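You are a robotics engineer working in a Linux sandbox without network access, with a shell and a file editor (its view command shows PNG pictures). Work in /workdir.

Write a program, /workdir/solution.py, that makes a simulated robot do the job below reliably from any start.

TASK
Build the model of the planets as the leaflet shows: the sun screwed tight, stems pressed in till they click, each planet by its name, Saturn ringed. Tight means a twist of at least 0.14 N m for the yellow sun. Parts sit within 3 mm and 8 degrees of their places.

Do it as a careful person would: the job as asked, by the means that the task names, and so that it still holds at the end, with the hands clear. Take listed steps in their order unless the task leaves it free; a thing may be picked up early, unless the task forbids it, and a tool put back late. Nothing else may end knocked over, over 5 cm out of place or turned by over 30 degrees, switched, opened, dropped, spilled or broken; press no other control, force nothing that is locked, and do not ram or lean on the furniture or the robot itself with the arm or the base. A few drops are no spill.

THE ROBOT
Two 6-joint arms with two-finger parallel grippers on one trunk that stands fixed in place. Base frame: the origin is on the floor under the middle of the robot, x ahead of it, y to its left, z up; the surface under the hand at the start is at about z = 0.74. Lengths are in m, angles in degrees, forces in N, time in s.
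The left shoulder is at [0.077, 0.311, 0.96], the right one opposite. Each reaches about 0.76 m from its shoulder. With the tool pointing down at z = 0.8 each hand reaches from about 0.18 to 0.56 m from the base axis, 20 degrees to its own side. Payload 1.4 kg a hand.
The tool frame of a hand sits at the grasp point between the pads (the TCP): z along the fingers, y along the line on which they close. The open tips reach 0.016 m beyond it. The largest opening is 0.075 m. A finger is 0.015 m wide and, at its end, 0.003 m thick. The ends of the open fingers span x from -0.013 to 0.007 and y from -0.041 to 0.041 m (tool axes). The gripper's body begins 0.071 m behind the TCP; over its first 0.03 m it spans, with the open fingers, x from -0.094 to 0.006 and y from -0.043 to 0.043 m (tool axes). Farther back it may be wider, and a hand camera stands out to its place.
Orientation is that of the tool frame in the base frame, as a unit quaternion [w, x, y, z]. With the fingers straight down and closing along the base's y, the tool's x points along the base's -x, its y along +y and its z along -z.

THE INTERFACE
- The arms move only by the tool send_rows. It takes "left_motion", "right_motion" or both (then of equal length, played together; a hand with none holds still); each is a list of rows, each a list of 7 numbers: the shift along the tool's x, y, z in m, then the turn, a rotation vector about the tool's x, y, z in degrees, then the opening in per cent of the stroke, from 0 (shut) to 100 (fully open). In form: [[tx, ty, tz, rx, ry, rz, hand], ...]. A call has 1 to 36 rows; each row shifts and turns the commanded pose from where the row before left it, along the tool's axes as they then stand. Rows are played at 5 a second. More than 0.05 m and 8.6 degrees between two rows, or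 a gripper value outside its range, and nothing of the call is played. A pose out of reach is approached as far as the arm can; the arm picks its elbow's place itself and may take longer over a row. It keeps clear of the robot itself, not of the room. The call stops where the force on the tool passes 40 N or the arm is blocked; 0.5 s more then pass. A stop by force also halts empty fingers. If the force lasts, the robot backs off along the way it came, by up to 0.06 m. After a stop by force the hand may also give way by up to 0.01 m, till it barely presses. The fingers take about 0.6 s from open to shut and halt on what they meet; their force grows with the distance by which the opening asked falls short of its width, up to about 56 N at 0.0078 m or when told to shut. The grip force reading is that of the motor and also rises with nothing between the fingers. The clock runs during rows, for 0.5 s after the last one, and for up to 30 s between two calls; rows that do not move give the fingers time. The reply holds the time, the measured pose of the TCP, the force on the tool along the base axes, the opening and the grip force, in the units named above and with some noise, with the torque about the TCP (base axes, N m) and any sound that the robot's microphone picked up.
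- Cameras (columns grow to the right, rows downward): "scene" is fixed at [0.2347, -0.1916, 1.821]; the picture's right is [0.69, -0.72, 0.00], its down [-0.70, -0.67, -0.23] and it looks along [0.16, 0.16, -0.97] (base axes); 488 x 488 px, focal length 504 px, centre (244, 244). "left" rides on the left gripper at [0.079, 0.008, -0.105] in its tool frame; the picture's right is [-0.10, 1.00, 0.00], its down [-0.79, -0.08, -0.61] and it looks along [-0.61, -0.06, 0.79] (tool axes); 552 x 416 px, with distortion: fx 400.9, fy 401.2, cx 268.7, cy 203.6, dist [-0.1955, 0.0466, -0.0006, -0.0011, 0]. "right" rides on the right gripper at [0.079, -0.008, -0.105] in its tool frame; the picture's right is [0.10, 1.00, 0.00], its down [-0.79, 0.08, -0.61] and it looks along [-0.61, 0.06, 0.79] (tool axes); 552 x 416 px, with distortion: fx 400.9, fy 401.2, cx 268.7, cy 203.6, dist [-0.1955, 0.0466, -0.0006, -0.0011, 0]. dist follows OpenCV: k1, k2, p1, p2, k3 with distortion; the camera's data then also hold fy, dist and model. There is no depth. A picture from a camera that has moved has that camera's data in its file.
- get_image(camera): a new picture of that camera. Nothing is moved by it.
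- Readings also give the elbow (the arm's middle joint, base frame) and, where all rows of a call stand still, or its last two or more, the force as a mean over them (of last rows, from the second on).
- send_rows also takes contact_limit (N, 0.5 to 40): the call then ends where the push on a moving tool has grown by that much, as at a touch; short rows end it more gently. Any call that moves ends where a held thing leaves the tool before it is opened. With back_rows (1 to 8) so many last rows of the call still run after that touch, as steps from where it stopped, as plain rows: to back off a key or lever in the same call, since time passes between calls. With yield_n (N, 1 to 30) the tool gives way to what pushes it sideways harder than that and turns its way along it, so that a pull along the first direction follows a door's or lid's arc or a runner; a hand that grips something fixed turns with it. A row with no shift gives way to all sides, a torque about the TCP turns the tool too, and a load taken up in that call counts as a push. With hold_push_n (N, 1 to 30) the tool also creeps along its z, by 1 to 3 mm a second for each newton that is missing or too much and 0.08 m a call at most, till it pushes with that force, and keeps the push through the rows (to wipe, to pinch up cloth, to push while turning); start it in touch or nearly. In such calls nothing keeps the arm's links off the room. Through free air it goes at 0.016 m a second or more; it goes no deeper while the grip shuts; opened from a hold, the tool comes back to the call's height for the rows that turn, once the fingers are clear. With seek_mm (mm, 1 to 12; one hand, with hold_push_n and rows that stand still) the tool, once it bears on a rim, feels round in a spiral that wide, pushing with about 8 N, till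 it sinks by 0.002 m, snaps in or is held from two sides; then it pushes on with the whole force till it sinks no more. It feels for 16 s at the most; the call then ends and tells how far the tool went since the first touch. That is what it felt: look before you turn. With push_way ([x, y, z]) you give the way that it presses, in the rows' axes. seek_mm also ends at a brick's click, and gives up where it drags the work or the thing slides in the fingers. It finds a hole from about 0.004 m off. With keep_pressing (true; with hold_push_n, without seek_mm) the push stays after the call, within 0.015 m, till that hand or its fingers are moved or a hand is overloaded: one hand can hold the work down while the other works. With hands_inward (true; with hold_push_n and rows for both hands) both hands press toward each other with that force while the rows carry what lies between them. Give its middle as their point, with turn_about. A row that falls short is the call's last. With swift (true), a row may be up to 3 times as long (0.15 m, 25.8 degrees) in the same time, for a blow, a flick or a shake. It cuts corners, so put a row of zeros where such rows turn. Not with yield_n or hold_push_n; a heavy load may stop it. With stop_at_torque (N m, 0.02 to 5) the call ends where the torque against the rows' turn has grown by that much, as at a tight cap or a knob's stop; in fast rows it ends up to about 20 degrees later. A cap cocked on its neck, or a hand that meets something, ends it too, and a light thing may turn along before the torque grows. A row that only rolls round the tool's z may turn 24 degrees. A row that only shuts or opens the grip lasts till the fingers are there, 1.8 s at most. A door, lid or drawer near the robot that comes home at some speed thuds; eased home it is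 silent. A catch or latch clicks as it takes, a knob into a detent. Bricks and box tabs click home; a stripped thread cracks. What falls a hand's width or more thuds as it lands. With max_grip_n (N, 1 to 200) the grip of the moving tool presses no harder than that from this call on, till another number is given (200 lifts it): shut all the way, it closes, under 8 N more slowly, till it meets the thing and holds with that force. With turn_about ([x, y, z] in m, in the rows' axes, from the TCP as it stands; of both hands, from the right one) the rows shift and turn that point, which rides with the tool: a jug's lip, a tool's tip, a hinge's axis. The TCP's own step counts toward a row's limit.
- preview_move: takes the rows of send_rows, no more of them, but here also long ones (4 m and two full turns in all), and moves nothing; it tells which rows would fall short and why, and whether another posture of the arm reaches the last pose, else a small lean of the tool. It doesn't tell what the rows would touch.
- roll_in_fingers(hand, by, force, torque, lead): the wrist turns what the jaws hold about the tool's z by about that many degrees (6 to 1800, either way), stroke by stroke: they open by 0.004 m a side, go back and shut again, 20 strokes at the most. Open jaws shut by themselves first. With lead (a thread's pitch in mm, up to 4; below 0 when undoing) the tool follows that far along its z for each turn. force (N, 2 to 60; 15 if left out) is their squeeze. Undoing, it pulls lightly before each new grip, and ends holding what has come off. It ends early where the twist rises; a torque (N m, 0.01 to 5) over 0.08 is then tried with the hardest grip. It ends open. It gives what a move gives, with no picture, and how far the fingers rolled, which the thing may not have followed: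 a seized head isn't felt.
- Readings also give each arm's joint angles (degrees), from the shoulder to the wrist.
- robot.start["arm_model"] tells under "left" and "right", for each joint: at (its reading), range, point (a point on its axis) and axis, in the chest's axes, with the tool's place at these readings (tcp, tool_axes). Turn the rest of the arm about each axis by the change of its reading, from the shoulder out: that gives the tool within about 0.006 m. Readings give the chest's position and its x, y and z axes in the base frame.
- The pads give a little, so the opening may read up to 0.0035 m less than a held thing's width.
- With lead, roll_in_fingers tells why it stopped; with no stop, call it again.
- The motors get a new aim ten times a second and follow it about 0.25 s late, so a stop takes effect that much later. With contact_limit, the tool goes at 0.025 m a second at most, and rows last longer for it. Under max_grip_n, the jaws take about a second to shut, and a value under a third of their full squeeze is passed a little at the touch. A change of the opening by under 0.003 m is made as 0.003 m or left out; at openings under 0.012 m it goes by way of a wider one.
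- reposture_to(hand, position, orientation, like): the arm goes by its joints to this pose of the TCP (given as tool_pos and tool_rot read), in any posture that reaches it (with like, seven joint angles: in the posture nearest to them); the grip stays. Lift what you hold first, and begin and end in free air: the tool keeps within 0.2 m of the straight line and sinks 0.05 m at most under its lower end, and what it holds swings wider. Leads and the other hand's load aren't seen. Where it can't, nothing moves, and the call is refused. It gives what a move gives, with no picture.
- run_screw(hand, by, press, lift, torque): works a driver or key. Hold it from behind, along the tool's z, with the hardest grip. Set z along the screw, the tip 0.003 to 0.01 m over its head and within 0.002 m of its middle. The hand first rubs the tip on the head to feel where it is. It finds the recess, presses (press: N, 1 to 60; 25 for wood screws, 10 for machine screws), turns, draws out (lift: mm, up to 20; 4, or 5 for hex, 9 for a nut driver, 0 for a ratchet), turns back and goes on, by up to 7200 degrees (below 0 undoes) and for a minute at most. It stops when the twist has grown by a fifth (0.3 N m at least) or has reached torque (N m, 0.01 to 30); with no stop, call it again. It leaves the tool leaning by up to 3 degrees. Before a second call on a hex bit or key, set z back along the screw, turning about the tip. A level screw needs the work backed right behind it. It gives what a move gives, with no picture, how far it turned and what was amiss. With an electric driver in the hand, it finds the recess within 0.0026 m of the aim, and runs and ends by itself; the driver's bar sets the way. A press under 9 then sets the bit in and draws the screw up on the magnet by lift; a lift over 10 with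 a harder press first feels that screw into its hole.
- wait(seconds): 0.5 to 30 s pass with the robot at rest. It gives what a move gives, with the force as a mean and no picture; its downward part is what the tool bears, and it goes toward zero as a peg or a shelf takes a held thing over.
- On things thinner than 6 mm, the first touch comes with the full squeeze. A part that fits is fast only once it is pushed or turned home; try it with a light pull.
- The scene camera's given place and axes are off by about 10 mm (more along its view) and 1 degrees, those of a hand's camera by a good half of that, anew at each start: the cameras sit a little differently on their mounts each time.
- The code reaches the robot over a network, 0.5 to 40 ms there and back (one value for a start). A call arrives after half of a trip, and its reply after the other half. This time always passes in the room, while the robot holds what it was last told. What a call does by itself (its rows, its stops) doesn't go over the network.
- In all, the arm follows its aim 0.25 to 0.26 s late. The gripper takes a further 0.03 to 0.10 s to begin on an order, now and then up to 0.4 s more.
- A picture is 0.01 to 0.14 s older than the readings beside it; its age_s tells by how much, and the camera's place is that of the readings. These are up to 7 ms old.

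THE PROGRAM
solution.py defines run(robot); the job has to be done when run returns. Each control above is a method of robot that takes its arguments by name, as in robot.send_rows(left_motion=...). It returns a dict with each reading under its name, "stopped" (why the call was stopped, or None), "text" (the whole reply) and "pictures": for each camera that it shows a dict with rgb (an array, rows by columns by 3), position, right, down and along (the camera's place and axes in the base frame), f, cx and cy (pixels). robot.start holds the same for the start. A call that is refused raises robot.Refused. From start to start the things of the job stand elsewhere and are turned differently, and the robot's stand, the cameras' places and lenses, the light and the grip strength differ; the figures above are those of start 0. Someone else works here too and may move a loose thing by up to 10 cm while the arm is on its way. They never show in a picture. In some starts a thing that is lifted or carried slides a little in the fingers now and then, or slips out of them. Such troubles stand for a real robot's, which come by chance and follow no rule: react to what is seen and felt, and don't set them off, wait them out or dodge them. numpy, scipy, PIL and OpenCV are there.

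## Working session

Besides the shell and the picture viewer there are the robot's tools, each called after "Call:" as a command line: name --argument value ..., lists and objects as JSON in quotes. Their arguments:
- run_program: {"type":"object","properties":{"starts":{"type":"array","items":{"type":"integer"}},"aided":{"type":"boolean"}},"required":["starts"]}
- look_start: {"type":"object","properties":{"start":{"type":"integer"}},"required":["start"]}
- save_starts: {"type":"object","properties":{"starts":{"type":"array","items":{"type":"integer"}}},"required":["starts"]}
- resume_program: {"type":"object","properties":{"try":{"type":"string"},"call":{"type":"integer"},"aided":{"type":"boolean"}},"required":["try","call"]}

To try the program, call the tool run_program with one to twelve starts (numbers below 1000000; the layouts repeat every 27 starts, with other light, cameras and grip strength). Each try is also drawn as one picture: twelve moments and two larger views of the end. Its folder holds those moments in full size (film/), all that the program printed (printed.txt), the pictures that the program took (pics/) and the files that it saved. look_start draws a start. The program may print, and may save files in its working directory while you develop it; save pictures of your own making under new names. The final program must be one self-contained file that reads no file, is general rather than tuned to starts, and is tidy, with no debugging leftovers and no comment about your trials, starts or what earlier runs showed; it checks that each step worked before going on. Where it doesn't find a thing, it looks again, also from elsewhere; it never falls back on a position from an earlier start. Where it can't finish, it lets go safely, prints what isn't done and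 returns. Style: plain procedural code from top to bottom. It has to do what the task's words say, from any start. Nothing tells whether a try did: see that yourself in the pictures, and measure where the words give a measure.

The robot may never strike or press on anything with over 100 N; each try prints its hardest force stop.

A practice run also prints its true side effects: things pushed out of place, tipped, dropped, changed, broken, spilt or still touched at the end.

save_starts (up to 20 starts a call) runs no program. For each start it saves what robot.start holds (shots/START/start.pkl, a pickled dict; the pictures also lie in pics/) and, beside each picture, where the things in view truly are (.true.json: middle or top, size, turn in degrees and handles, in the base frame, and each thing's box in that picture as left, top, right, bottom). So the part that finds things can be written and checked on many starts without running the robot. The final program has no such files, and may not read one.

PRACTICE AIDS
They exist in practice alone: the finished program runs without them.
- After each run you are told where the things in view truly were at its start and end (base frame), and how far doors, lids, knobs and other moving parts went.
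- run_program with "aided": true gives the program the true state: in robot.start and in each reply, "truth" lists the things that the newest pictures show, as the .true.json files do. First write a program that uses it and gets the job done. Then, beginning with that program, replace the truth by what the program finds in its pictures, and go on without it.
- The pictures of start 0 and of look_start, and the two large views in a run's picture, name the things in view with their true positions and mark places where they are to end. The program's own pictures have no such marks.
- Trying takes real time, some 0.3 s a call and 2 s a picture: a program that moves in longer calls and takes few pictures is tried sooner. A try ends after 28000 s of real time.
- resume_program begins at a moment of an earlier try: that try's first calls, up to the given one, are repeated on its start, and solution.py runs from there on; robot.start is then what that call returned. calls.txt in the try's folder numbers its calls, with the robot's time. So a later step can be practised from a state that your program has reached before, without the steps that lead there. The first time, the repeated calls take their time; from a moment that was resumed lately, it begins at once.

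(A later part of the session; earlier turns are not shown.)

```bash
cd /workdir/dev; cat m2_board.py
```

```text
# ------------------------------------------------------------------- pictures

def look(hand):
    """A new picture with its lens, and the camera's and the tool's true poses."""
    picture = S.robot.get_image(camera=hand)['pictures'][hand]
    rgb = cv2.GaussianBlur(picture['rgb'].astype(np.float32), (0, 0), 0.6)
    view = SimpleNamespace(
        hand=hand, rgb=rgb, root=np.sqrt(rgb + 10), read=reading(hand), gap=gap_now(hand),
        focal=np.array([picture['f'], picture.get('fy', picture['f'])]),
        centre=np.array([picture['cx'], picture['cy']]) - 0.5,
        dist=np.array(picture.get('dist', np.zeros(5)), float),
        tints=cv2.blur(np.log((rgb[..., ::2] + 10) / (rgb[..., 1:2] + 10)), (3, 3)),
        bright=rgb @ np.float32([0.3, 0.5, 0.2]),
        blue=(rgb[..., 2] - rgb[..., 0]) / (rgb[..., 2] + rgb[..., 0] + 20))
    across, down = cv2.Sobel(view.root, -1, 1, 0) / 8, cv2.Sobel(view.root, -1, 0, 1) / 8
    view.grain = cv2.GaussianBlur(np.dstack([(across * across).sum(2), (across * down).sum(2),
                                             (down * down).sum(2)]), (0, 0), 1.3)
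    return aim(view)


def aim(view):
    view.tool = true_pose(view.hand, view.read)
    view.camera = view.tool @ camera_mount(view.hand, S.errors[view.hand])
    return view


def project(view, points, camera=None):
    local = place(inverse(view.camera if camera is None else camera), points)
    x, y = np.moveaxis(np.clip(local[..., :2] / np.maximum(local[..., 2:], 1e-4), -3, 3), -1, 0)
    k1, k2, p1, p2, k3 = view.dist
    r2 = x * x + y * y
    gain = 1 + r2 * (k1 + r2 * (k2 + r2 * k3))
    return np.stack([x * gain + 2 * p1 * x * y + p2 * (r2 + 2 * x * x),
                     y * gain + 2 * p2 * x * y + p1 * (r2 + 2 * y * y)], -1) * view.focal + view.centre


def rays_of(view, pixels):
    """The directions in which these pixels look."""
    flat = cv2.undistortPoints(((pixels - view.centre) / view.focal)[:, None], np.eye(3), view.dist)[:, 0]
    return np.c_[flat, np.ones(len(flat))] @ view.camera[:3, :3].T


def tinted(view, tint):
    """Where the picture has this tint."""
    return norm((view.tints - np.float32(S.cast[view.hand] + tint[:2])) / np.float32(tint[2:])) < 1


def learn_cast(hand, views):
    """The table's tint in this hand's camera: the commonest of the warm ones."""
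    tints = np.vstack([view.tints[::4, ::4].reshape(-1, 2) for view in views])
    cast = np.median(tints[tints[:, 0] - tints[:, 1] > 0.2], 0)
    S.cast[hand] = np.median(tints[norm(tints - cast) < 0.1], 0)


def in_picture(view, pixels, border=4):
    return np.all((pixels > border) & (pixels < np.array(view.bright.shape[::-1]) - 1 - border), -1)


def sample(image, pixels):
    grid = np.float32(pixels).reshape(-1, 2)
    count = len(grid)
    grid = np.pad(grid, ((0, 256 - count % 256), (0, 0))).reshape(-1, 256, 2)
    values = cv2.remap(image, grid, None, cv2.INTER_LINEAR, borderMode=cv2.BORDER_REPLICATE)
    return values.reshape((-1,) + image.shape[2:])[:count].reshape(pixels.shape[:-1] + image.shape[2:])


def viewpoint(target, heading, tilt, distance):
    """The tool pose from which the camera sees `target` this far away, just off the fingertips."""
    ahead = np.array([0.079, 0, -0.105]) + distance * unit(np.array([-0.5, 0, 0.866]))
    return tool_pose(np.asarray(target), heading, tilt, ahead)


def outline_pixels(view, points, tangents):
    """Pixels of an anticlockwise outline, with its outward normals in the picture."""
    pixels = project(view, points)
    along = unit(project(view, points + 1e-4 * tangents) - pixels)
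    return pixels, np.stack([-along[..., 1], along[..., 0]], -1)


def profiles(image, pixels, normals, reach):
    """The image along each normal, in half pixels, averaged over three lines."""
    offsets = np.arange(-reach - 5, reach + 5.1, 0.5)
    lines = pixels[:, None] + normals[:, None] * offsets[:, None]
    sideways = (normals[:, ::-1] * [1, -1])[:, None]
    return sum(sample(image, lines + k * sideways) for k in (-1, 0, 1)) / 3, offsets


def crossing(view, pixels, normals):
    """From -1 to 1: how clearly an edge crosses each normal squarely."""
    xx, xy, yy = np.moveaxis(sample(view.grain, pixels), -1, 0)
    x, y = np.moveaxis(normals, -1, 0)
    return (2 * (xx * x * x + 2 * xy * x * y + yy * y * y) - xx - yy) / (xx + yy + 0.012)


def best_peaks(response, allowed, offsets, reach, least):
    """Offset of the best peak on each profile, and whether there is one."""
    before, after = np.roll(response, 1, 1), np.roll(response, -1, 1)
    peak = allowed & (response >= before) & (response > after) & (response > least)
    peak &= np.abs(offsets) <= reach
    worth = peak * np.sqrt(np.abs(response)) * np.exp(-0.5 * (offsets / reach) ** 2)
    at = np.arange(len(response)), worth.argmax(1)
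    bend = np.minimum(before[at] + after[at] - 2 * response[at], -1e-6)
    return offsets[at[1]] + 0.25 * np.clip((before[at] - after[at]) / bend, -2, 2), peak[at]


def fit_outline(view, outline, detect, spread, reaches, blur=0.0):
    """Draw a model's outline onto the edges in the picture. Returns the model's
    unknowns, their covariance and, for each outline point, whether it lies on an edge."""
    x = np.zeros(len(spread))
    for reach in reaches:
        pixels, normals = outline_pixels(view, *outline(x))
        offsets, found = detect(x, pixels, normals, reach)
        found &= in_picture(view, pixels)
        edges = pixels + normals * offsets[:, None]

        def misses(x):
            return ((project(view, outline(x)[0]) - edges) * normals).sum(1)[found] / (0.7 + 0.7 * blur)
        x, miss, covariance = solve(misses, x, spread, reach / 3.5, 2)
    agrees = found.copy()
    agrees[found] = np.abs(miss) < 1.3
    return x, covariance, agrees


def match_patterns(view, camera, images, patterns, middle, reach, yaws, cell):
    """Score, place and yaw of the best match of these flat patterns within `reach` of `middle`."""
    size, margin = len(patterns[0]), round(reach / cell)
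    steps = (np.arange(size + 2 * margin) - size // 2 - margin) * cell
    x, y = np.meshgrid(steps, steps)
    pixels = project(view, middle + np.stack([x, y, 0 * x], -1), camera)
    maps = [sample(np.float32(image), pixels) * in_picture(view, pixels, 0) for image in images]
    matches = []
    for yaw in yaws:
        turn = cv2.getRotationMatrix2D((size // 2, size // 2), -float(yaw), 1)
        scores = sum(cv2.matchTemplate(image, cv2.warpAffine(pattern, turn, (size, size)), cv2.TM_CCORR)
                     for image, pattern in zip(maps, patterns))
        _, score, _, at = cv2.minMaxLoc(scores)
        matches.append((score, *(middle[:2] + (np.array(at) - margin) * cell), yaw))
    return max(matches)


# ------------------------------------------------------------------ the board

ORBIT, RIM, FAR_EDGE, NEAR_EDGE = range(4)


def hole(name):
    return np.r_[HOLES[name], 0.0]


def board_lines(eye):
    """Points, tangents and kinds of the board's orbits, free rims and edges."""
    parts = []
    for name in HOLES:
        radius = norm(hole(name) - POST)
        y = np.linspace(-0.063, 0.063, 36)
        y = y[(np.abs(y - 0.0255) > 0.006) & (y > -0.053) & (np.abs(y - hole(name)[1]) > 0.008)]
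        angles = np.degrees(np.arcsin(y / radius))
        parts.append((POST + radius * level(angles), level(angles + 90), ORBIT))
        if name not in S.placed:
            angles = np.arange(15, 360, 30)
            parts.append((hole(name) + HOLE_RIM * level(angles), level(angles + 90), RIM))
    for side in range(4):
        out, along = level(90 * side), level(90 * side + 90)
        distance, half = BOARD_HALF[side % 2], BOARD_HALF[1 - side % 2]
        steps = np.arange(0.008 - half, half - 0.004, 0.008)[:, None]
        parts.append((distance * out + steps * along, along + 0 * steps,
                      NEAR_EDGE if eye @ out > distance else FAR_EDGE))
    return (np.vstack([part[0] for part in parts]), np.vstack([part[1] for part in parts]),
            np.concatenate([np.full(len(part[0]), part[2]) for part in parts]))


def track_board(view, guess, spread, reaches=(8, 6, 4, 3, 2)):
    """The board's pose as this view shows it, from a near guess; None if it doesn't fit."""
    points, tangents, kinds = board_lines(place(inverse(guess), view.camera[:3, 3]))
    kind = kinds[:, None]

    def moved(x):
        return shifted(turned(guess, x[:3], view.tool[:3, 3]), x[3:])

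    def outline(x):
        frame = moved(x)
        return place(frame, points), tangents @ frame[:3, :3].T

    def detect(x, pixels, normals, reach):
        bright, offsets = profiles(view.bright, pixels, normals, reach)
        blue = profiles(view.blue, pixels, normals, reach)[0]
        slope = ndimage.gaussian_filter1d(bright, 1.6, axis=1, order=1)
        ridge = -4 * ndimage.gaussian_filter1d(bright, 2.0, axis=1, order=2)
        inner, outer = np.roll(blue, 8, 1), np.roll(blue, -8, 1)
        allowed = np.select(
            [kind == ORBIT, kind == RIM, kind == FAR_EDGE],
            [(inner > 0.12) & (outer > 0.12), (outer > 0.12) & (np.roll(blue, 3, 1) < 0),
             (inner > 0.12) & (outer < -0.06)], (inner > 0.12) & (np.roll(blue, -3, 1) > 0.12))
        response = np.select([kind == ORBIT, kind == FAR_EDGE], [ridge, slope], -slope)
        return best_peaks(response, allowed, offsets, reach, 1.2)

    x, _, agrees = fit_outline(view, outline, detect, spread, reaches)
    pixels, normals = outline_pixels(view, *outline(x))
    open_blue = np.minimum(*[sample(view.blue, pixels + k * normals) for k in (-4, 4)]) > 0.12
    orbits = (kinds == ORBIT) & open_blue & in_picture(view, pixels)
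    if orbits.sum() < (25 if reaches[0] > 8 else 12) or agrees[orbits].mean() < 0.75 or agrees[kinds != ORBIT].sum() < 15:
        return None
    return moved(x)


def board_pattern(cell):
    """The board from above: where it is blue, and where it is printed on."""
    steps = np.arange(-round(0.2 / cell), round(0.2 / cell) + 1) * cell
    x, y = np.meshgrid(steps, steps)
    beyond = np.maximum(np.abs(x) - BOARD_HALF[0], np.abs(y) - BOARD_HALF[1])
    ink = np.zeros(x.shape)
    for hx, hy in HOLES.values():
        orbit = np.abs(np.hypot(x - POST[0], y) - np.hypot(hx - POST[0], hy)) < cell / 2
        label = (np.abs(x - hx) < 0.019) & (np.abs(y - hy + 0.02) < 0.004)
        ink = np.max([ink, 0.5 * orbit * (x > POST[0]), 0.7 * label,
                      np.hypot(x - hx, y - hy) < HOLE_RIM], 0)
    ink = ndimage.gaussian_filter(ink, 0.002 / cell) - ndimage.gaussian_filter(ink, 0.009 / cell)
    return np.float32(np.where(beyond < 0, 1, -1.0 * (beyond < 0.02))), np.float32(ink * (beyond < 0))


def match_board(view, camera, middle, reach, yaws, cell):
    """The flat pose near `middle` at which the board's pattern best matches the picture."""
    cover = cv2.morphologyEx(np.uint8(view.blue > 0.12), cv2.MORPH_CLOSE, np.ones((13, 13))) > 0
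    red = view.rgb[..., 0]
    ink = np.clip((red - cv2.medianBlur(np.uint8(red), 21)) / 60, 0, 1) * cover
    images = 1.0 * cover - (view.blue < -0.1) * ~cover, 25 * cv2.blur(ink, (3, 3))
    return match_patterns(view, camera, images, board_pattern(cell), np.r_[middle[:2], BOARD_TOP],
                          reach, yaws, cell)[1:]


def search_board(view, calibrated=True):
    """The board's pose, wherever it lies in this view; None if it isn't seen."""
    spread = np.repeat([0.01, 0.005] if calibrated else [0.05, 0.02], 3)
    leans = [0 * UP] + list(np.outer([0.012 if calibrated else 0.06], level(np.arange(0, 360, 60))).reshape(-1, 3))
    eye, ray = view.camera[:3, 3], view.camera[:3, 2]
    middle = eye + ray * min((BOARD_TOP - eye[2]) / min(ray[2], -0.1), 0.35)
    for lean in leans:
        camera = turned(view.camera, lean, view.tool[:3, 3])
        x, y, yaw = match_board(view, camera, middle, 0.24, np.arange(0, 360, 4), 0.004)
        for flip in (0, 180):
            near = match_board(view, camera, np.array([x, y]), 0.04, yaw + flip + np.arange(-6, 6.1, 1.5), 0.002)
            board = track_board(view, view.camera @ inverse(camera) @ flat_pose(*near), spread,
                                (12, 10, 8, 6, 4, 3, 2))
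            if board is not None:
                return board
    return None


def flattened(board):
    return flat_pose(*board[:2, 3], bearing(board[:3, 0]))


def pin(part, spot):
    """Note that this part stands on the board at this spot of the board's frame."""
    part.state, part.spot, part.seen_from = 'placed', spot, None
    part.frame, part.doubt = axis_pose(place(S.board, spot), UP), spread_of(0.004, 0.0005)
    return part


def set_board(board):
    """Note the board's pose, and with it that of all that is built on it."""
    S.board = board
    for part in S.parts:
        if part.state == 'placed':
            pin(part, part.spot)


def see_board(view):
    """Bring the board's pose up to date from this view; False if it doesn't show it."""
    board = track_board(view, flattened(S.board), np.array([0.006, 0.006, 0.01, 0.003, 0.003, 0.002]))
    if board is None:
        board = search_board(view)
    if board is not None:
        set_board(board)
    return board is not None


def views_of(hand, target, shots):
    """Views of a place from those headings, tilts and distances that are in reach."""
    for roll, tilt, distance in shots:
        heading = radial(hand, target) + roll
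        for closer, steeper in product(np.arange(0, 0.2, 0.02), (0, 10, 20, 28)):
            tool = viewpoint(target - closer * level(heading - roll), heading, tilt - steeper, distance)
            tool = shifted(tool, max(S.clear_height - tool[2, 3], 0) * UP)
            if reachable(hand, tool, 4) and place(tool, [0.089, 0, -0.119])[0] > 0.17:
                travel(hand, tool, min(tool[2, 3], TRAVEL_HEIGHT))
                yield look(hand)
                break


def find_board(hand):
    """Look over the board again, from farther off and from several places if need be."""
    here = S.board[:3, 3]
    for target in [here] + [here + 0.12 * level(angle) for angle in (0, 90, 270, 180)]:
        for view in views_of(hand, target, [(0, 0, 0.3), (40, 5, 0.32)]):
            if see_board(view):
                return view
    raise Failed('the board was not found')


# ---------------------------------------------------------------- calibration

def fingertip(view, side):
    return np.array([0.005, side * (view.gap / 2 + 0.0012), 0.016])


def fingertip_pixels(views):
    """Where the open fingertips are in these views: they stay dark whatever lies behind."""
    lightest = np.max([view.bright / np.median(view.bright[:110]).clip(110) for view in views], 0)
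    tips = []
    for side in (-1, 1):
        view = views[0]
        tip, root = project(view, place(view.tool, fingertip(view, side) - [[0, 0, 0], [0, 0, 0.01]]))
        down = unit(root - tip)
        across = np.array([down[1], -down[0]])
        u, v = np.meshgrid(np.arange(-70, 70, 0.25), np.arange(-60, 80, 0.25))
        patch = sample(lightest, tip + u[..., None] * across + v[..., None] * down)
        dark = patch < cv2.threshold(np.uint8(np.clip(patch, 0, 1) * 255), 0, 1, cv2.THRESH_OTSU)[0] / 255
        labels = ndimage.label(ndimage.binary_opening(dark, np.ones((9, 9))))[0]
        finger = labels == np.bincount(labels[-1], minlength=2)[1:].argmax() + 1
        top = finger.any(1).argmax()
        if top == 0 or not 16 < finger[top + 16].sum() < 70:
            return None
        tips.append(tip + u[0, finger[top + 16]].mean() * across + v[top, 0] * down)
    return np.array(tips)


def fit_errors():
    """The arms' errors and the board's places that best explain all sightings of it."""
    count = len(ERROR_SPREAD)
    guesses = {epoch: flattened(view.camera @ seen) for view, seen, epoch in S.sightings}

    def board_at(x, epoch):
        offset = x[2 * count + 3 * list(guesses).index(epoch):][:3]
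        return guesses[epoch] @ pose(rot(offset[2] * UP), np.r_[offset[:2], 0])

    def misses(x):
        errors = dict(zip(HANDS, x[:2 * count].reshape(2, count)))
        result = []
        for view, seen, epoch in S.sightings:
            camera = true_pose(view.hand, view.read, errors[view.hand]) @ camera_mount(view.hand, errors[view.hand])
            miss = inverse(camera) @ board_at(x, epoch) @ inverse(seen)
            result += [rotvec(miss) / 0.003, (place(miss, 0.16 * UP) - 0.16 * UP) / 0.0008]
        for hand, (view, pixels) in S.fingertips.items():
            tips = np.array([fingertip(view, side) for side in (-1, 1)])
            result.append((project(view, tips, camera_mount(hand, errors[hand])) - pixels).ravel() / 0.5)
        return np.concatenate(result)

    spread = np.r_[ERROR_SPREAD, ERROR_SPREAD, np.full(3 * len(guesses), 0.2)]
    x = np.r_[S.errors['left'], S.errors['right'], np.zeros(3 * len(guesses))]
    x = solve(misses, x, spread, steps=1)[0]
    x = solve(misses, x, spread, 3, 2)[0]
    S.errors = dict(zip(HANDS, x[:2 * count].reshape(2, count)))
    S.board = board_at(x, S.sightings[-1][2])
    for view in S.views:
        aim(view)


def sight_board(view):
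    """Add this view of the board to the calibration, if it shows the board."""
    S.views.append(view)
    known = sum(old.hand == view.hand for old, _, _ in S.sightings)
    board = None
    if known:
        board = track_board(view, S.board, np.repeat([0.02, 0.008], 3), (12, 10, 8, 6, 4, 3, 2))
    if board is None:
        board = search_board(view, known > 3)
    if board is None:
        return False
    if known and (norm((board - S.board)[:2, 3]) > 0.02 or norm(rotvec(inverse(board) @ S.board)) > 0.08):
        S.epoch += 1
    S.sightings.append((view, inverse(view.camera) @ board, S.epoch))
    if known < 4:
        fit_errors()
    return True


def calibrate(hand):
    """Find the board with this hand's camera and learn the arm's errors from views of it."""
    side = SIDE[hand]
    views = [look(hand)]
    places = [S.board[:3, 3]] + [np.array([x, y, BOARD_TOP]) for x in (0.46, 0.32) for y in (0.0, 0.16, -0.16)]
    if not any(sight_board(view) for target in places
               for view in views_of(hand, target, [(0, 0, 0.33), (30 * side, 5, 0.3)])):
        raise Failed('the board was not found')
    S.epoch += 1
    shots = [(-45, 20, 0.3), (-90, 0, 0.26), (-40, -8, 0.24), (0, 28, 0.27),
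             (40, 15, 0.32), (85, 0, 0.25), (20, 0, 0.23)]
    for attempt in range(3):
        for view in views_of(hand, S.board[:3, 3] - 0.04 * attempt * level(0), shots):
            sight_board(view)
        pixels = fingertip_pixels(views + [view for view in S.views if view.hand == hand])
        if pixels is not None and sum(view.hand == hand for view, _, _ in S.sightings) > 5:
            S.fingertips[hand] = views[0], pixels
            fit_errors()
            learn_cast(hand, [view for view in S.views if view.hand == hand])
            return
    raise Failed(f'the {hand} hand could not be calibrated')
```

```bash
cd /workdir/dev; cat m3_parts.py m4_table.py
```

```text
# ------------------------------------------------------------------- the hand

def loft(levels, spacing):
    """Points on a solid with these rectangular sections (z, x from, x to, y from, y to)."""
    levels, points = np.array(levels), []
    for z in np.arange(levels[0, 0], levels[-1, 0] - 1e-6, -spacing):
        x0, x1, y0, y1 = [np.interp(-z, -levels[:, 0], column) for column in levels.T[1:]]
        x, y = np.meshgrid(np.linspace(x0, x1, 2 + int((x1 - x0) / spacing)),
                           np.linspace(y0, y1, 2 + int((y1 - y0) / spacing)))
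        skin = (x == x0) | (x == x1) | (y == y0) | (y == y1) | (z == levels[0, 0])
        points.append(np.c_[x[skin], y[skin], np.full(skin.sum(), z)])
    return np.vstack(points)


FINGER = loft([(0.016, -0.010, 0.005, 0, 0.003), (0.0, -0.027, 0.006, 0, 0.007),
               (-0.06, -0.094, 0.006, 0, 0.027), (-0.072, -0.094, 0.006, 0, 0.03)], 0.004)
BODY = loft([(-0.064, -0.094, 0.006, -0.06, 0.06), (-0.101, -0.094, 0.006, -0.06, 0.06),
             (-0.19, -0.08, 0.0, -0.035, 0.035)], 0.008)
CAMERA = loft([(-0.099, 0.081, 0.097, -0.03, 0.03), (-0.109, 0.069, 0.107, -0.03, 0.03),
               (-0.129, 0.0, 0.107, -0.03, 0.03), (-0.139, 0.0, 0.097, -0.03, 0.03)], 0.005)


def fingers(gap):
    return [(FINGER + [0, gap / 2, 0]) * [1, side, 1] for side in (-1, 1)]


def unhidden(view, depth=1.0, others=()):
    """Where in the picture neither the hand nor these parts hide what lies this far from the camera."""
    mask = np.ones(view.bright.shape, np.uint8)
    solids = [place(view.tool, solid) for solid in fingers(view.gap) + [BODY[BODY[:, 2] > -0.102]]]
    for points in solids + [place(part.frame, part.shape.skin) for part in others]:
        local = place(inverse(view.camera), points)
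        near = (local[:, 2] > 0.01) & (norm(local) < depth) & (norm(local[:, :2]) < 1.4 * local[:, 2])
        if near.any():
            hull = cv2.convexHull(np.int32(project(view, points[near]).round()))
            cv2.fillConvexPoly(mask, hull, 0)
            cv2.polylines(mask, [hull], True, 0, 7)
    return mask


# ------------------------------------------------------------------ the parts

def inside(shape, points):
    radius, z = norm(points[..., :2]), points[..., 2]
    result = (norm(points) < shape.ball) & (z > shape.bottom)
    for low, high, outer in shape.tubes:
        result |= (z > low) & (z < high) & (radius < outer) & (radius >= shape.bore)
    return result


def shape_of(tubes=(), ball=0.0, bottom=None, bore=0.0):
    """A body of revolution: tubes (z from, z to, radius), and a ball with a flat bottom."""
    shape = SimpleNamespace(
        ball=ball, tubes=tubes, bore=bore,
        bottom=min(tube[0] for tube in tubes) if bottom is None else bottom,
        top=max([ball] + [tube[1] for tube in tubes]),
        radius=max([ball] + [tube[2] for tube in tubes]))
    rings = [(ball * np.cos(angle), max(ball * np.sin(angle), shape.bottom))
             for angle in np.arange(-1.5, 1.58, 0.002 / ball)] if ball else []
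    for low, high, outer in tubes:
        rings += [(outer, z) for z in np.arange(low, high, 0.002)]
        rings += [(radius, high) for radius in np.arange(outer, bore, -0.002)]
    shape.skin = np.vstack([radius * level(np.linspace(0, 360, 4 + int(abs(radius) * 3200))) + z * UP
                            for radius, z in rings])
    return shape


def stem_shape(body):
    return shape_of([(-0.010, 0, 0.003), (0, body, 0.006), (body, body + 0.008, 0.0025)])


SHAPES = {name: shape_of([(-0.002, 0, 0.021)] if name == 'Saturn' else [], radius, -depth)
          for name, (radius, depth, _) in BALLS.items()}
SHAPES.update({kind: stem_shape(body) for kind, body in STEM_BODY.items()})
SHAPES.update({
    'ring': shape_of([(-0.002, 0.002, 0.029)], bore=0.0185),
    'post': shape_of([(0, 0.002, 0.014), (0.008, POST_SHOULDER, 0.007), (POST_SHOULDER, 0.041, 0.0025)]),
    'hole': shape_of([(0, 0, HOLE_RIM)], bore=0.00315),
    'rack hole': shape_of([(0, 0, 0.0035)]),
})


def spread_of(turn, shift):
    """The covariance of a pose with these spreads of its turn and its shift."""
    return np.diag(np.r_[np.broadcast_to(turn, 3), np.broadcast_to(shift, 3)] ** 2)


def new_part(kind, frame, turn=0.01, shift=0.003, state='loose'):
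    """A thing with its pose and the doubt about it. It is loose, racked, held or placed."""
    return SimpleNamespace(kind=kind, shape=SHAPES[kind], frame=frame, doubt=spread_of(turn, shift),
                           state=state, seen_from=None)


def tint_of(kind):
    return BALLS[kind][2] if kind in BALLS else TINTS[kind]


def middle_of(part):
    return place(part.frame, STEM_BODY.get(part.kind, 0) / 2 * UP)


def gleams(part):
    """Whether this is a silver stem on its side. It mirrors the table then, and shows
    only the band that mirrors the room above."""
    return part.kind == 'short' and part.state == 'loose' and 45 < lean_of(part.frame) < 135


def silver(view):
    """From 0 to 1: where the picture has the tint of that band, which lies between the wood's and the tray's."""
    cool = (view.tints - S.cast[view.hand]) @ np.float32([-1, 1])
    tray = np.median(np.r_[cool[tinted(view, TINTS['tray']) & (unhidden(view) > 0)], np.full(2000, 0.49)])
    likeness = np.clip(np.minimum(cool / 0.3, (tray - cool) / 0.09), 0, 1)
    return cv2.morphologyEx(np.float32(likeness), cv2.MORPH_OPEN, np.ones((3, 3)))


def outward_signs(view, points, outward, normals):
    return np.sign(((project(view, points + 0.001 * outward) - project(view, points)) * normals).sum(-1))


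def contours(shape, eye, count, sky=None):
    """Points, tangents and outward directions of a shape's contours and rims, as seen from
    each `eye` in its own frame, hidden ones included; or those of the band that mirrors `sky`."""
    facing = np.degrees(np.arctan2(eye[..., 1], eye[..., 0]))[..., None]
    around, lines = (np.arange(count) + 0.5) * 360 / count, []
    if shape.ball:
        toward, across = unit(eye)[..., None, :], level(facing + 90)
        sine = shape.ball / norm(eye)[..., None, None]
        cos, sin = level(around)[:, :1], level(around)[:, 1:2]
        upward = np.cross(toward, across)
        outward = toward * sine + np.sqrt(1 - sine ** 2) * (across * cos + upward * sin)
        lines.append((shape.ball * outward, upward * cos - across * sin, outward))
    for low, high, outer in shape.tubes:
        steps = np.arange(low + 0.0015, high - 0.001, 0.05 / count)[:, None]
        if sky is None:
            middle, half = facing, np.degrees(np.arccos(np.minimum(outer / norm(eye[..., :2]), 1)))[..., None]
            angles = facing + around[::2 if outer < 0.0031 else 1]
        else:
            middle, half = facing + wrap(bearing(sky) - facing) / 2, 48
            angles = middle + np.linspace(-36, 36, count // 4)
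        for z in sorted({low, high}):
            outward = level(angles) if sky is None else np.sign(2 * z - low - high) * UP + 0 * level(angles)
            edge = 0.7 * outer if outer < 0.0031 and z in (shape.bottom, shape.top) else outer
            lines.append((edge * level(angles) + z * UP, level(angles + 90), outward))
            if shape.bore:
                lines.append((shape.bore * level(angles) + z * UP, level(angles + 90), -outward))
        for side in (-1, 1):
            outward = level(middle + side * half) + 0 * steps
            lines.append((outer * outward + steps * UP, UP + 0 * outward,
                          outward if sky is None else level(middle + side * (half + 70)) + 0 * steps))
    return [np.concatenate(column, -2) for column in zip(*lines)]


def seen_contours(view, part):
    """Those of a part's contours that nothing hides, and their share of all that face the camera."""
    shape, eye = part.shape, place(inverse(part.frame), view.camera[:3, 3])
    sky = part.frame[2, :3] if gleams(part) else None
    points, tangents, outward = contours(shape, eye, 48 if shape.radius > 0.007 else 24, sky)
    steps = np.arange(0.0005, 0.06, 0.0005)[:, None]
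    starts, rays = (points + 0.0002 * outward)[:, None], unit(eye - points)[:, None] * steps
    sunk = part.kind in STEM_BODY and part.state in ('racked', 'placed')
    shown = ~inside(shape, starts + rays).any(1) & (points[:, 2] >= (0 if sunk else shape.bottom) - 1e-6)
    if part.kind in ('ring', 'Saturn'):
        shown &= ~inside(shape, starts - rays).any(1)
    pixels = project(view, place(part.frame, points))
    others = [other for other in S.parts if norm(middle_of(other) - middle_of(part)) > 0.005]
    clear = in_picture(view, pixels) & (sample(unhidden(view, norm(eye) - 0.004, others), pixels) > 0)
    return [line[shown & clear] for line in (points, tangents, outward)], clear[shown].mean()


def fit_part(view, part, reaches):
    """The part as this view shows it, with the share of its contours that is in sight
    and the share of those that lie on edges."""
    (points, tangents, outward), in_sight = seen_contours(view, part)
    fit = SimpleNamespace(**dict(vars(part), in_sight=in_sight, quality=0.0))
    if len(points) < 12:
        return fit
    root = np.linalg.cholesky(part.doubt + 1e-12 * np.eye(6))
    image = silver(view) if gleams(part) else view.root

    def moved(x):
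        change = root @ x[:6]
        return pose(rot(change[:3]) @ part.frame[:3, :3], part.frame[:3, 3] + change[3:])

    def outline(x):
        frame = moved(x)
        return place(frame, points + 0.0002 * x[6] * outward), tangents @ frame[:3, :3].T

    def detect(x, pixels, normals, reach):
        values, offsets = profiles(image, pixels, normals, reach)
        step = ndimage.gaussian_filter1d(values, 1.6, axis=1, order=1)
        if gleams(part):
            signs = outward_signs(view, place(part.frame, points), outward @ part.frame[:3, :3].T, normals)
            return best_peaks(-step * signs[:, None], True, offsets, reach, 0.035)
        square = crossing(view, pixels[:, None] + normals[:, None] * offsets[:, None], normals[:, None])
        return best_peaks(norm(step), square > 0.15, offsets, reach, 0.07)

    blur = 0.0005 * view.focal[0] / norm(part.frame[:3, 3] - view.camera[:3, 3]) if gleams(part) else 0
    x, covariance, agrees = fit_outline(view, outline, detect, np.ones(7), [reach + blur for reach in reaches], blur)
    fit.frame, fit.doubt = moved(x), root @ covariance[:6, :6] @ root.T
    fit.quality = agrees.mean() * (norm(x[:6]) < 5)
    if gleams(part):
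        sides = np.where(tangents[:, 2] > 0, np.sign(np.cross(points, part.frame[2, :3])[:, 2]), 2 * outward[:, 2])
        fit.quality = (fit.quality * min(agrees[sides == side].mean() for side in set(sides))) ** 0.5
    return fit


def tint_share(view, ball):
    """How much of the ball's side that faces the camera has its tint."""
    eye = place(inverse(ball.frame), view.camera[:3, 3])
    pixels = project(view, place(ball.frame, ball.shape.skin[unit(ball.shape.skin) @ unit(eye) > 0.6]))
    clear = in_picture(view, pixels) & (sample(unhidden(view, norm(eye) - 0.004), pixels) > 0)
    return sample(np.float32(tinted(view, tint_of(ball.kind))), pixels)[clear].sum() / max(clear.sum(), 1)


def refit(view, part, doubt):
    """The part as this view shows it, within this doubt about its pose; None if it isn't shown there."""
    guess = SimpleNamespace(**dict(vars(part), doubt=doubt))
    pixels = np.sqrt(np.trace(doubt[3:, 3:]) / 3) * view.focal[0] / norm(part.frame[:3, 3] - view.camera[:3, 3])
    fits = [fit_part(view, guess, [reach for reach in (24, 16, 11, 7, 5) if reach < widest] + [4, 3, 2])
            for widest in (2 * pixels, 4 * pixels + 6)]
    fit = max(fits, key=lambda fit: fit.quality)
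    fit = max(fit, fit_part(view, SimpleNamespace(**dict(vars(guess), frame=fit.frame)), (3, 2)),
              key=lambda fit: fit.quality)
    part.quality, part.in_sight = fit.quality, fit.in_sight
    least = 0.6 if not part.shape.tubes else 0.5 if part.state == 'loose' else 0.4
    if fit.quality < least or fit.in_sight < 0.25:
        return None
    if part.kind in BALLS and tint_share(view, fit) < (0.15 if part.kind == 'Earth' else 0.4):
        return None
    return fit


def track(view, part):
    """Bring a part's pose up to date from this view; False if the view doesn't show it there."""
    doubts = [part.doubt]
    if part.seen_from is not None and part.state != 'held':
        way = inverse(part.seen_from) @ view.camera
        drift = 0.0003 + 0.01 * norm(way[:3, 3]) + 0.002 * norm(rotvec(way))
        doubts = [part.doubt + spread_of(2 * drift, drift), part.doubt + spread_of(0.02, drift + 0.002)]
    fit = next(filter(None, (refit(view, part, doubt) for doubt in doubts)), None)
    if fit is not None:
        part.frame, part.doubt, part.seen_from = fit.frame, fit.doubt, view.camera
    return fit is not None


def edge_scores(view, part, middles):
    """For the part at each of these places, how well its contours follow edges in the picture."""
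    axes, origins = part.frame[:3, :3], middles + part.frame[:3, 3] - middle_of(part)
    points, tangents, outward = contours(part.shape, (view.camera[:3, 3] - origins) @ axes,
                                         20 if part.shape.radius > 0.007 else 8, axes[2] if gleams(part) else None)
    points = origins[:, None] + points @ axes.T
    pixels, normals = outline_pixels(view, points, tangents @ axes.T)
    if gleams(part):
        image, step = silver(view), 3 * normals * outward_signs(view, points, outward @ axes.T, normals)[..., None]
        scores = sample(image, pixels - step) - sample(image, pixels + step)
    else:
        scores = crossing(view, pixels, normals)
    return (scores * in_picture(view, pixels) * sample(unhidden(view), pixels)).mean(1)


def spot(view, kind):
    """A loose part of this kind that the view shows and that isn't one of the known parts, or None."""
    shape, eye, lying = SHAPES[kind], view.camera[:3, 3], kind in STEM_BODY
    free = unhidden(view, 1.0, S.parts)
    likely = cv2.blur(np.float32(tinted(view, tint_of(kind))), (7, 7)) > 0.5
    if kind in ('ring', 'Earth'):
        likely = cv2.dilate(np.uint8(likely), np.ones((round(2500 * shape.radius),) * 2)) > 0
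    if kind == 'short':
        likely = cv2.blur(silver(view), (7, 7)) > 0.6
    pixels = 3.0 * np.argwhere((likely & (free > 0))[::3, ::3])[:, ::-1]
    if not len(pixels):
        return None
    rays, rest = rays_of(view, pixels), shape.radius if lying else -shape.bottom
    floor = np.full(len(rays), TRAY_FLOOR)
    for _ in range(2):
        middles = eye + rays * ((floor + rest - eye[2]) / np.minimum(rays[:, 2], -0.05))[:, None]
        floor = floor_at(middles)
    middles = middles[(middles[:, 0] > 0.15) & (middles[:, 0] < 0.7) & (norm(middles - eye) < 0.42)]
    guesses = []
    for axis in level(np.arange(0, 180, 12)) if lying else [UP]:
        if len(middles):
            scores = edge_scores(view, new_part(kind, axis_pose(0 * UP, axis)), middles)
            guesses += [(scores[index], middles[index], axis) for index in np.argsort(-scores)[:60]]
    fits, tried = [], []
    for score, middle, axis in sorted(guesses, key=lambda guess: -guess[0]):
        if score > 0.15 and len(tried) < 4 and all(norm(middle - other) > 0.008 for other in tried):
            tried.append(middle)
            for way in (axis, -axis) if lying else (axis,):
                part = new_part(kind, axis_pose(middle - STEM_BODY.get(kind, 0) / 2 * way, way),
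                                0.1 if lying else 0.01, (0.004, 0.004, 0.003))
                if track(view, part) and part.in_sight > 0.7 and part.quality > (0.55 if lying or shape.tubes else 0.75):
                    fits.append(part)
    return max(fits, key=lambda part: part.quality, default=None)


# ------------------------------------------------------------------ the table

CELL = 0.002
GRID = np.stack(np.meshgrid(np.arange(0.1, 0.8, CELL), np.arange(-0.66, 0.7, CELL), 0, indexing='ij'), -1)[:, :, 0]
SLAB_FRONT, SLAB_TOP, CLUTTER_TOP = 0.17, 0.855, 0.79


def cells_of(points):
    index = np.round((points[..., :2] - GRID[0, 0, :2]) / CELL).astype(int)
    return tuple(np.moveaxis(np.clip(index, 0, np.array(GRID.shape[:2]) - 1), -1, 0))


def disc(radius):
    size = 2 * round(radius / CELL) + 1
    return cv2.getStructuringElement(cv2.MORPH_ELLIPSE, (size, size))


def beyond(frame, half, points=GRID):
    """How far these points lie outside a flat rectangle."""
    return (np.abs(place(inverse(frame), points)[..., :2]) - half).max(-1)


def chart(view):
    """Enter in the table's map where this view shows bare wood, and where a tray or the board."""
    wood = tinted(view, TINTS['wood'])
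    flat = wood | tinted(view, TINTS['tray']) | (view.blue > 0.2) & (view.rgb[..., 1] < 0.75 * view.rgb[..., 2])
    for known, image, height in ((S.bare, wood, TABLE), (S.low, flat, TRAY_RIM)):
        points = GRID + height * UP
        near = norm(points - view.camera[:3, 3]) < 0.5
        pixels = project(view, points[near])
        known[near] |= in_picture(view, pixels) & (sample(np.uint8(image) * unhidden(view, 1.0, S.parts), pixels) > 0)


def floor_at(points):
    """The height on which a part would rest at these places."""
    height = np.where(cv2.blur(np.float32(S.bare), (35, 35))[cells_of(points)] > 0.4, TABLE, TRAY_FLOOR)
    if S.tray is not None:
        out = beyond(S.tray, TRAY_HALF, points)
        height = np.select([out < 0, out < 0.03], [TRAY_FLOOR, TABLE], height)
    return np.where(beyond(S.board, BOARD_HALF, points) < 0, BOARD_TOP, height)


def ground():
    """The heights of the table and of what stands on it, but for the board and the parts."""
    S.bare |= beyond(flattened(S.board), BOARD_HALF) < 0.01
    for part in S.parts:
        if part.state == 'loose' and floor_at(middle_of(part)) == TABLE:
            spots = np.zeros(S.bare.shape, np.uint8)
            spots[cells_of(place(part.frame, part.shape.skin))] = 1
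            S.bare |= cv2.dilate(spots, disc(0.012)) > 0
    covered = cv2.morphologyEx(np.uint8(~S.bare), cv2.MORPH_OPEN, disc(0.006))
    heights = np.float32(np.where(covered, TRAY_RIM, TABLE))
    heights[cv2.erode(covered, disc(0.01)) > 0] = TRAY_FLOOR
    heights[cv2.morphologyEx(np.uint8(~S.low & ~S.bare), cv2.MORPH_OPEN, disc(0.04)) > 0] = CLUTTER_TOP
    if S.tray is not None:
        out, (x, y, _) = beyond(S.tray, TRAY_HALF), np.moveaxis(place(inverse(S.tray), GRID), -1, 0)
        heights[out < 0.015] = TABLE
        heights[out < 0] = TRAY_RIM
        heights[out < -0.005] = TRAY_FLOOR
        for row in RACKS.values():
            heights[(np.abs(y - row) < 0.01) & (x > RACK_HOLES[0] - 0.014) & (x < RACK_HOLES[-1] + 0.014)] = RACK_TOP
        cross = np.sort(np.abs([x - RING_SEAT[0], y - RING_SEAT[1]]), 0)
        heights[(cross[0] < 0.004) & (cross[1] < 0.035)] = 0.753
    heights[GRID[..., 0] < SLAB_FRONT] = SLAB_TOP
    return heights


def relief(without=()):
    """The heights of everything that stands on the table, but for these parts."""
    heights = ground()
    heights[beyond(flattened(S.board), BOARD_HALF) < 0] = BOARD_TOP
    for part in S.parts:
        if part.state != 'held' and not any(part is other for other in without):
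            points = place(part.frame, part.shape.skin)
            np.maximum.at(heights, cells_of(points), points[:, 2])
    return heights


def rack_hole(kind, index):
    return axis_pose(place(S.tray, [RACK_HOLES[index], RACKS[kind], 0]), UP)


def tray_pattern(cell):
    """The tray of the stems from above: grey, but for the ring and the sun, with wood round it."""
    steps = np.arange(-round(0.18 / cell), round(0.18 / cell) + 1) * cell
    points = np.stack(np.meshgrid(steps, steps), -1)
    out = (np.abs(points) - TRAY_HALF).max(-1)
    pattern = np.where(out < 0, 1, -1.0 * (out < 0.014))
    pattern[np.minimum(norm(points - RING_SEAT), norm(points - SUN_SEAT)) < 0.029] = -1
    return np.float32(pattern),


def match_tray(view, middle, reach, yaws, cell):
    image = (1.0 * tinted(view, TINTS['tray']) - tinted(view, TINTS['wood'])) * unhidden(view)
    return match_patterns(view, view.camera, [image], tray_pattern(cell), np.r_[middle[:2], TRAY_FLOOR],
                          reach, yaws, cell)


def racked_stems(views, kind, shift):
    """The stems of this kind that the views show in their rack, each with the number of its hole."""
    stems = []
    for index in range(len(RACK_HOLES)):
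        fits = [new_part(kind, rack_hole(kind, index), 0.01, (shift, shift, 0.0015), 'racked') for _ in views]
        worths = [track(view, fit) * fit.quality * fit.in_sight for view, fit in zip(views, fits)]
        empty = sum(hole_is_empty(view, new_part('rack hole', rack_hole(kind, index), 0.01, shift)) for view in views)
        if max(worths) > 0.5 and sum(worths) > empty:
            stems.append(fits[np.argmax(worths)])
            stems[-1].slot = kind, index
            S.parts.append(stems[-1])
    return stems


def hole_is_empty(view, hole):
    """Whether the view shows this hole of a rack as a dark spot, whose pose it then has."""
    if not track(view, hole) or hole.quality < 0.8:
        return False
    middle, around = [sample(view.bright, project(view, place(hole.frame, radius * level(np.arange(0, 360, 30)))))
                      for radius in (0.0015, 0.006)]
    return middle.mean() < 0.6 * np.median(around)


def survey_views(hand, places):
    """Views of these places on the table, as far as they are in reach."""
    for x, y, roll in places:
        target = np.array([x, y, TRAY_FLOOR])
        yield from views_of(hand, target, [(roll, 0 if x < 0.55 else 10, 0.29)])


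def find_tray(views):
    """Find the tray of the stems in these views, then look at it closely for the stems in its racks."""
    matches = [match_tray(view, np.array([0.5, 0.3]), 0.24, np.arange(0, 360, 6), 0.006) for view in views]
    for _, x, y, yaw in sorted(matches, reverse=True)[:3]:
        close = list(survey_views('left', [(x, y, roll) for roll in (-35, 0, 35)]))
        _, x, y, yaw = max(match_tray(view, np.array([x, y]), 0.04, yaw + np.arange(-8, 8.1), 0.002)
                           for view in close)
        S.tray = flat_pose(x, y, yaw, RACK_TOP)
        stems = racked_stems(close, 'long', 0.004)
        if len(stems) > 1:
            found = np.array([stem.frame[:3, 3] for stem in stems])
            yaw = bearing(found[-1] - found[0])
            seats = np.array([[RACK_HOLES[stem.slot[1]], RACKS['long'], 0] for stem in stems])
            S.tray = flat_pose(*(found - seats @ rot(np.radians(yaw) * UP).T).mean(0)[:2], yaw, RACK_TOP)
            racked_stems(close, 'short', 0.002)
            return close
        S.parts = [part for part in S.parts if part.state != 'racked']
    raise Failed('the tray of the stems was not found')


def survey(hand):
    """Views of this hand's half of the table."""
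    places = [(0.28, 0.1), (0.28, 0.27), (0.3, 0.44), (0.45, 0.46), (0.45, 0.31), (0.44, 0.15),
              (0.58, 0.14), (0.6, 0.29), (0.58, 0.44)]
    return survey_views(hand, [(x, SIDE[hand] * y, 0) for x, y in places])


def adopt(views, kind):
    """Add to the known parts the loose one of this kind that these views show best."""
    part = max(filter(None, (spot(view, kind) for view in views)), key=lambda part: part.quality, default=None)
    if part is not None:
        part.doubt = part.doubt + spread_of(0, 0.002)
        S.parts.append(part)
    return part


def search(kind, near):
    """Look for a loose part round a place, then all over the table."""
    hands = sorted(HANDS, key=lambda hand: norm((near - shoulder(hand))[:2]))
    around = [(*near[:2], 0), (*near[:2], 40)] + [(*(near + 0.11 * level(angle))[:2], 0) for angle in (180, 90, 0, 270)]
    for hand, views in ((hands[0], survey_views(hands[0], around)), (hands[0], survey(hands[0])),
                        (hands[1], survey(hands[1]))):
        use(hand)
        for view in views:
            part = adopt([view], kind)
            chart(view)
            if part is not None:
                return part
    raise Failed(f'the {kind} part was not found')
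```

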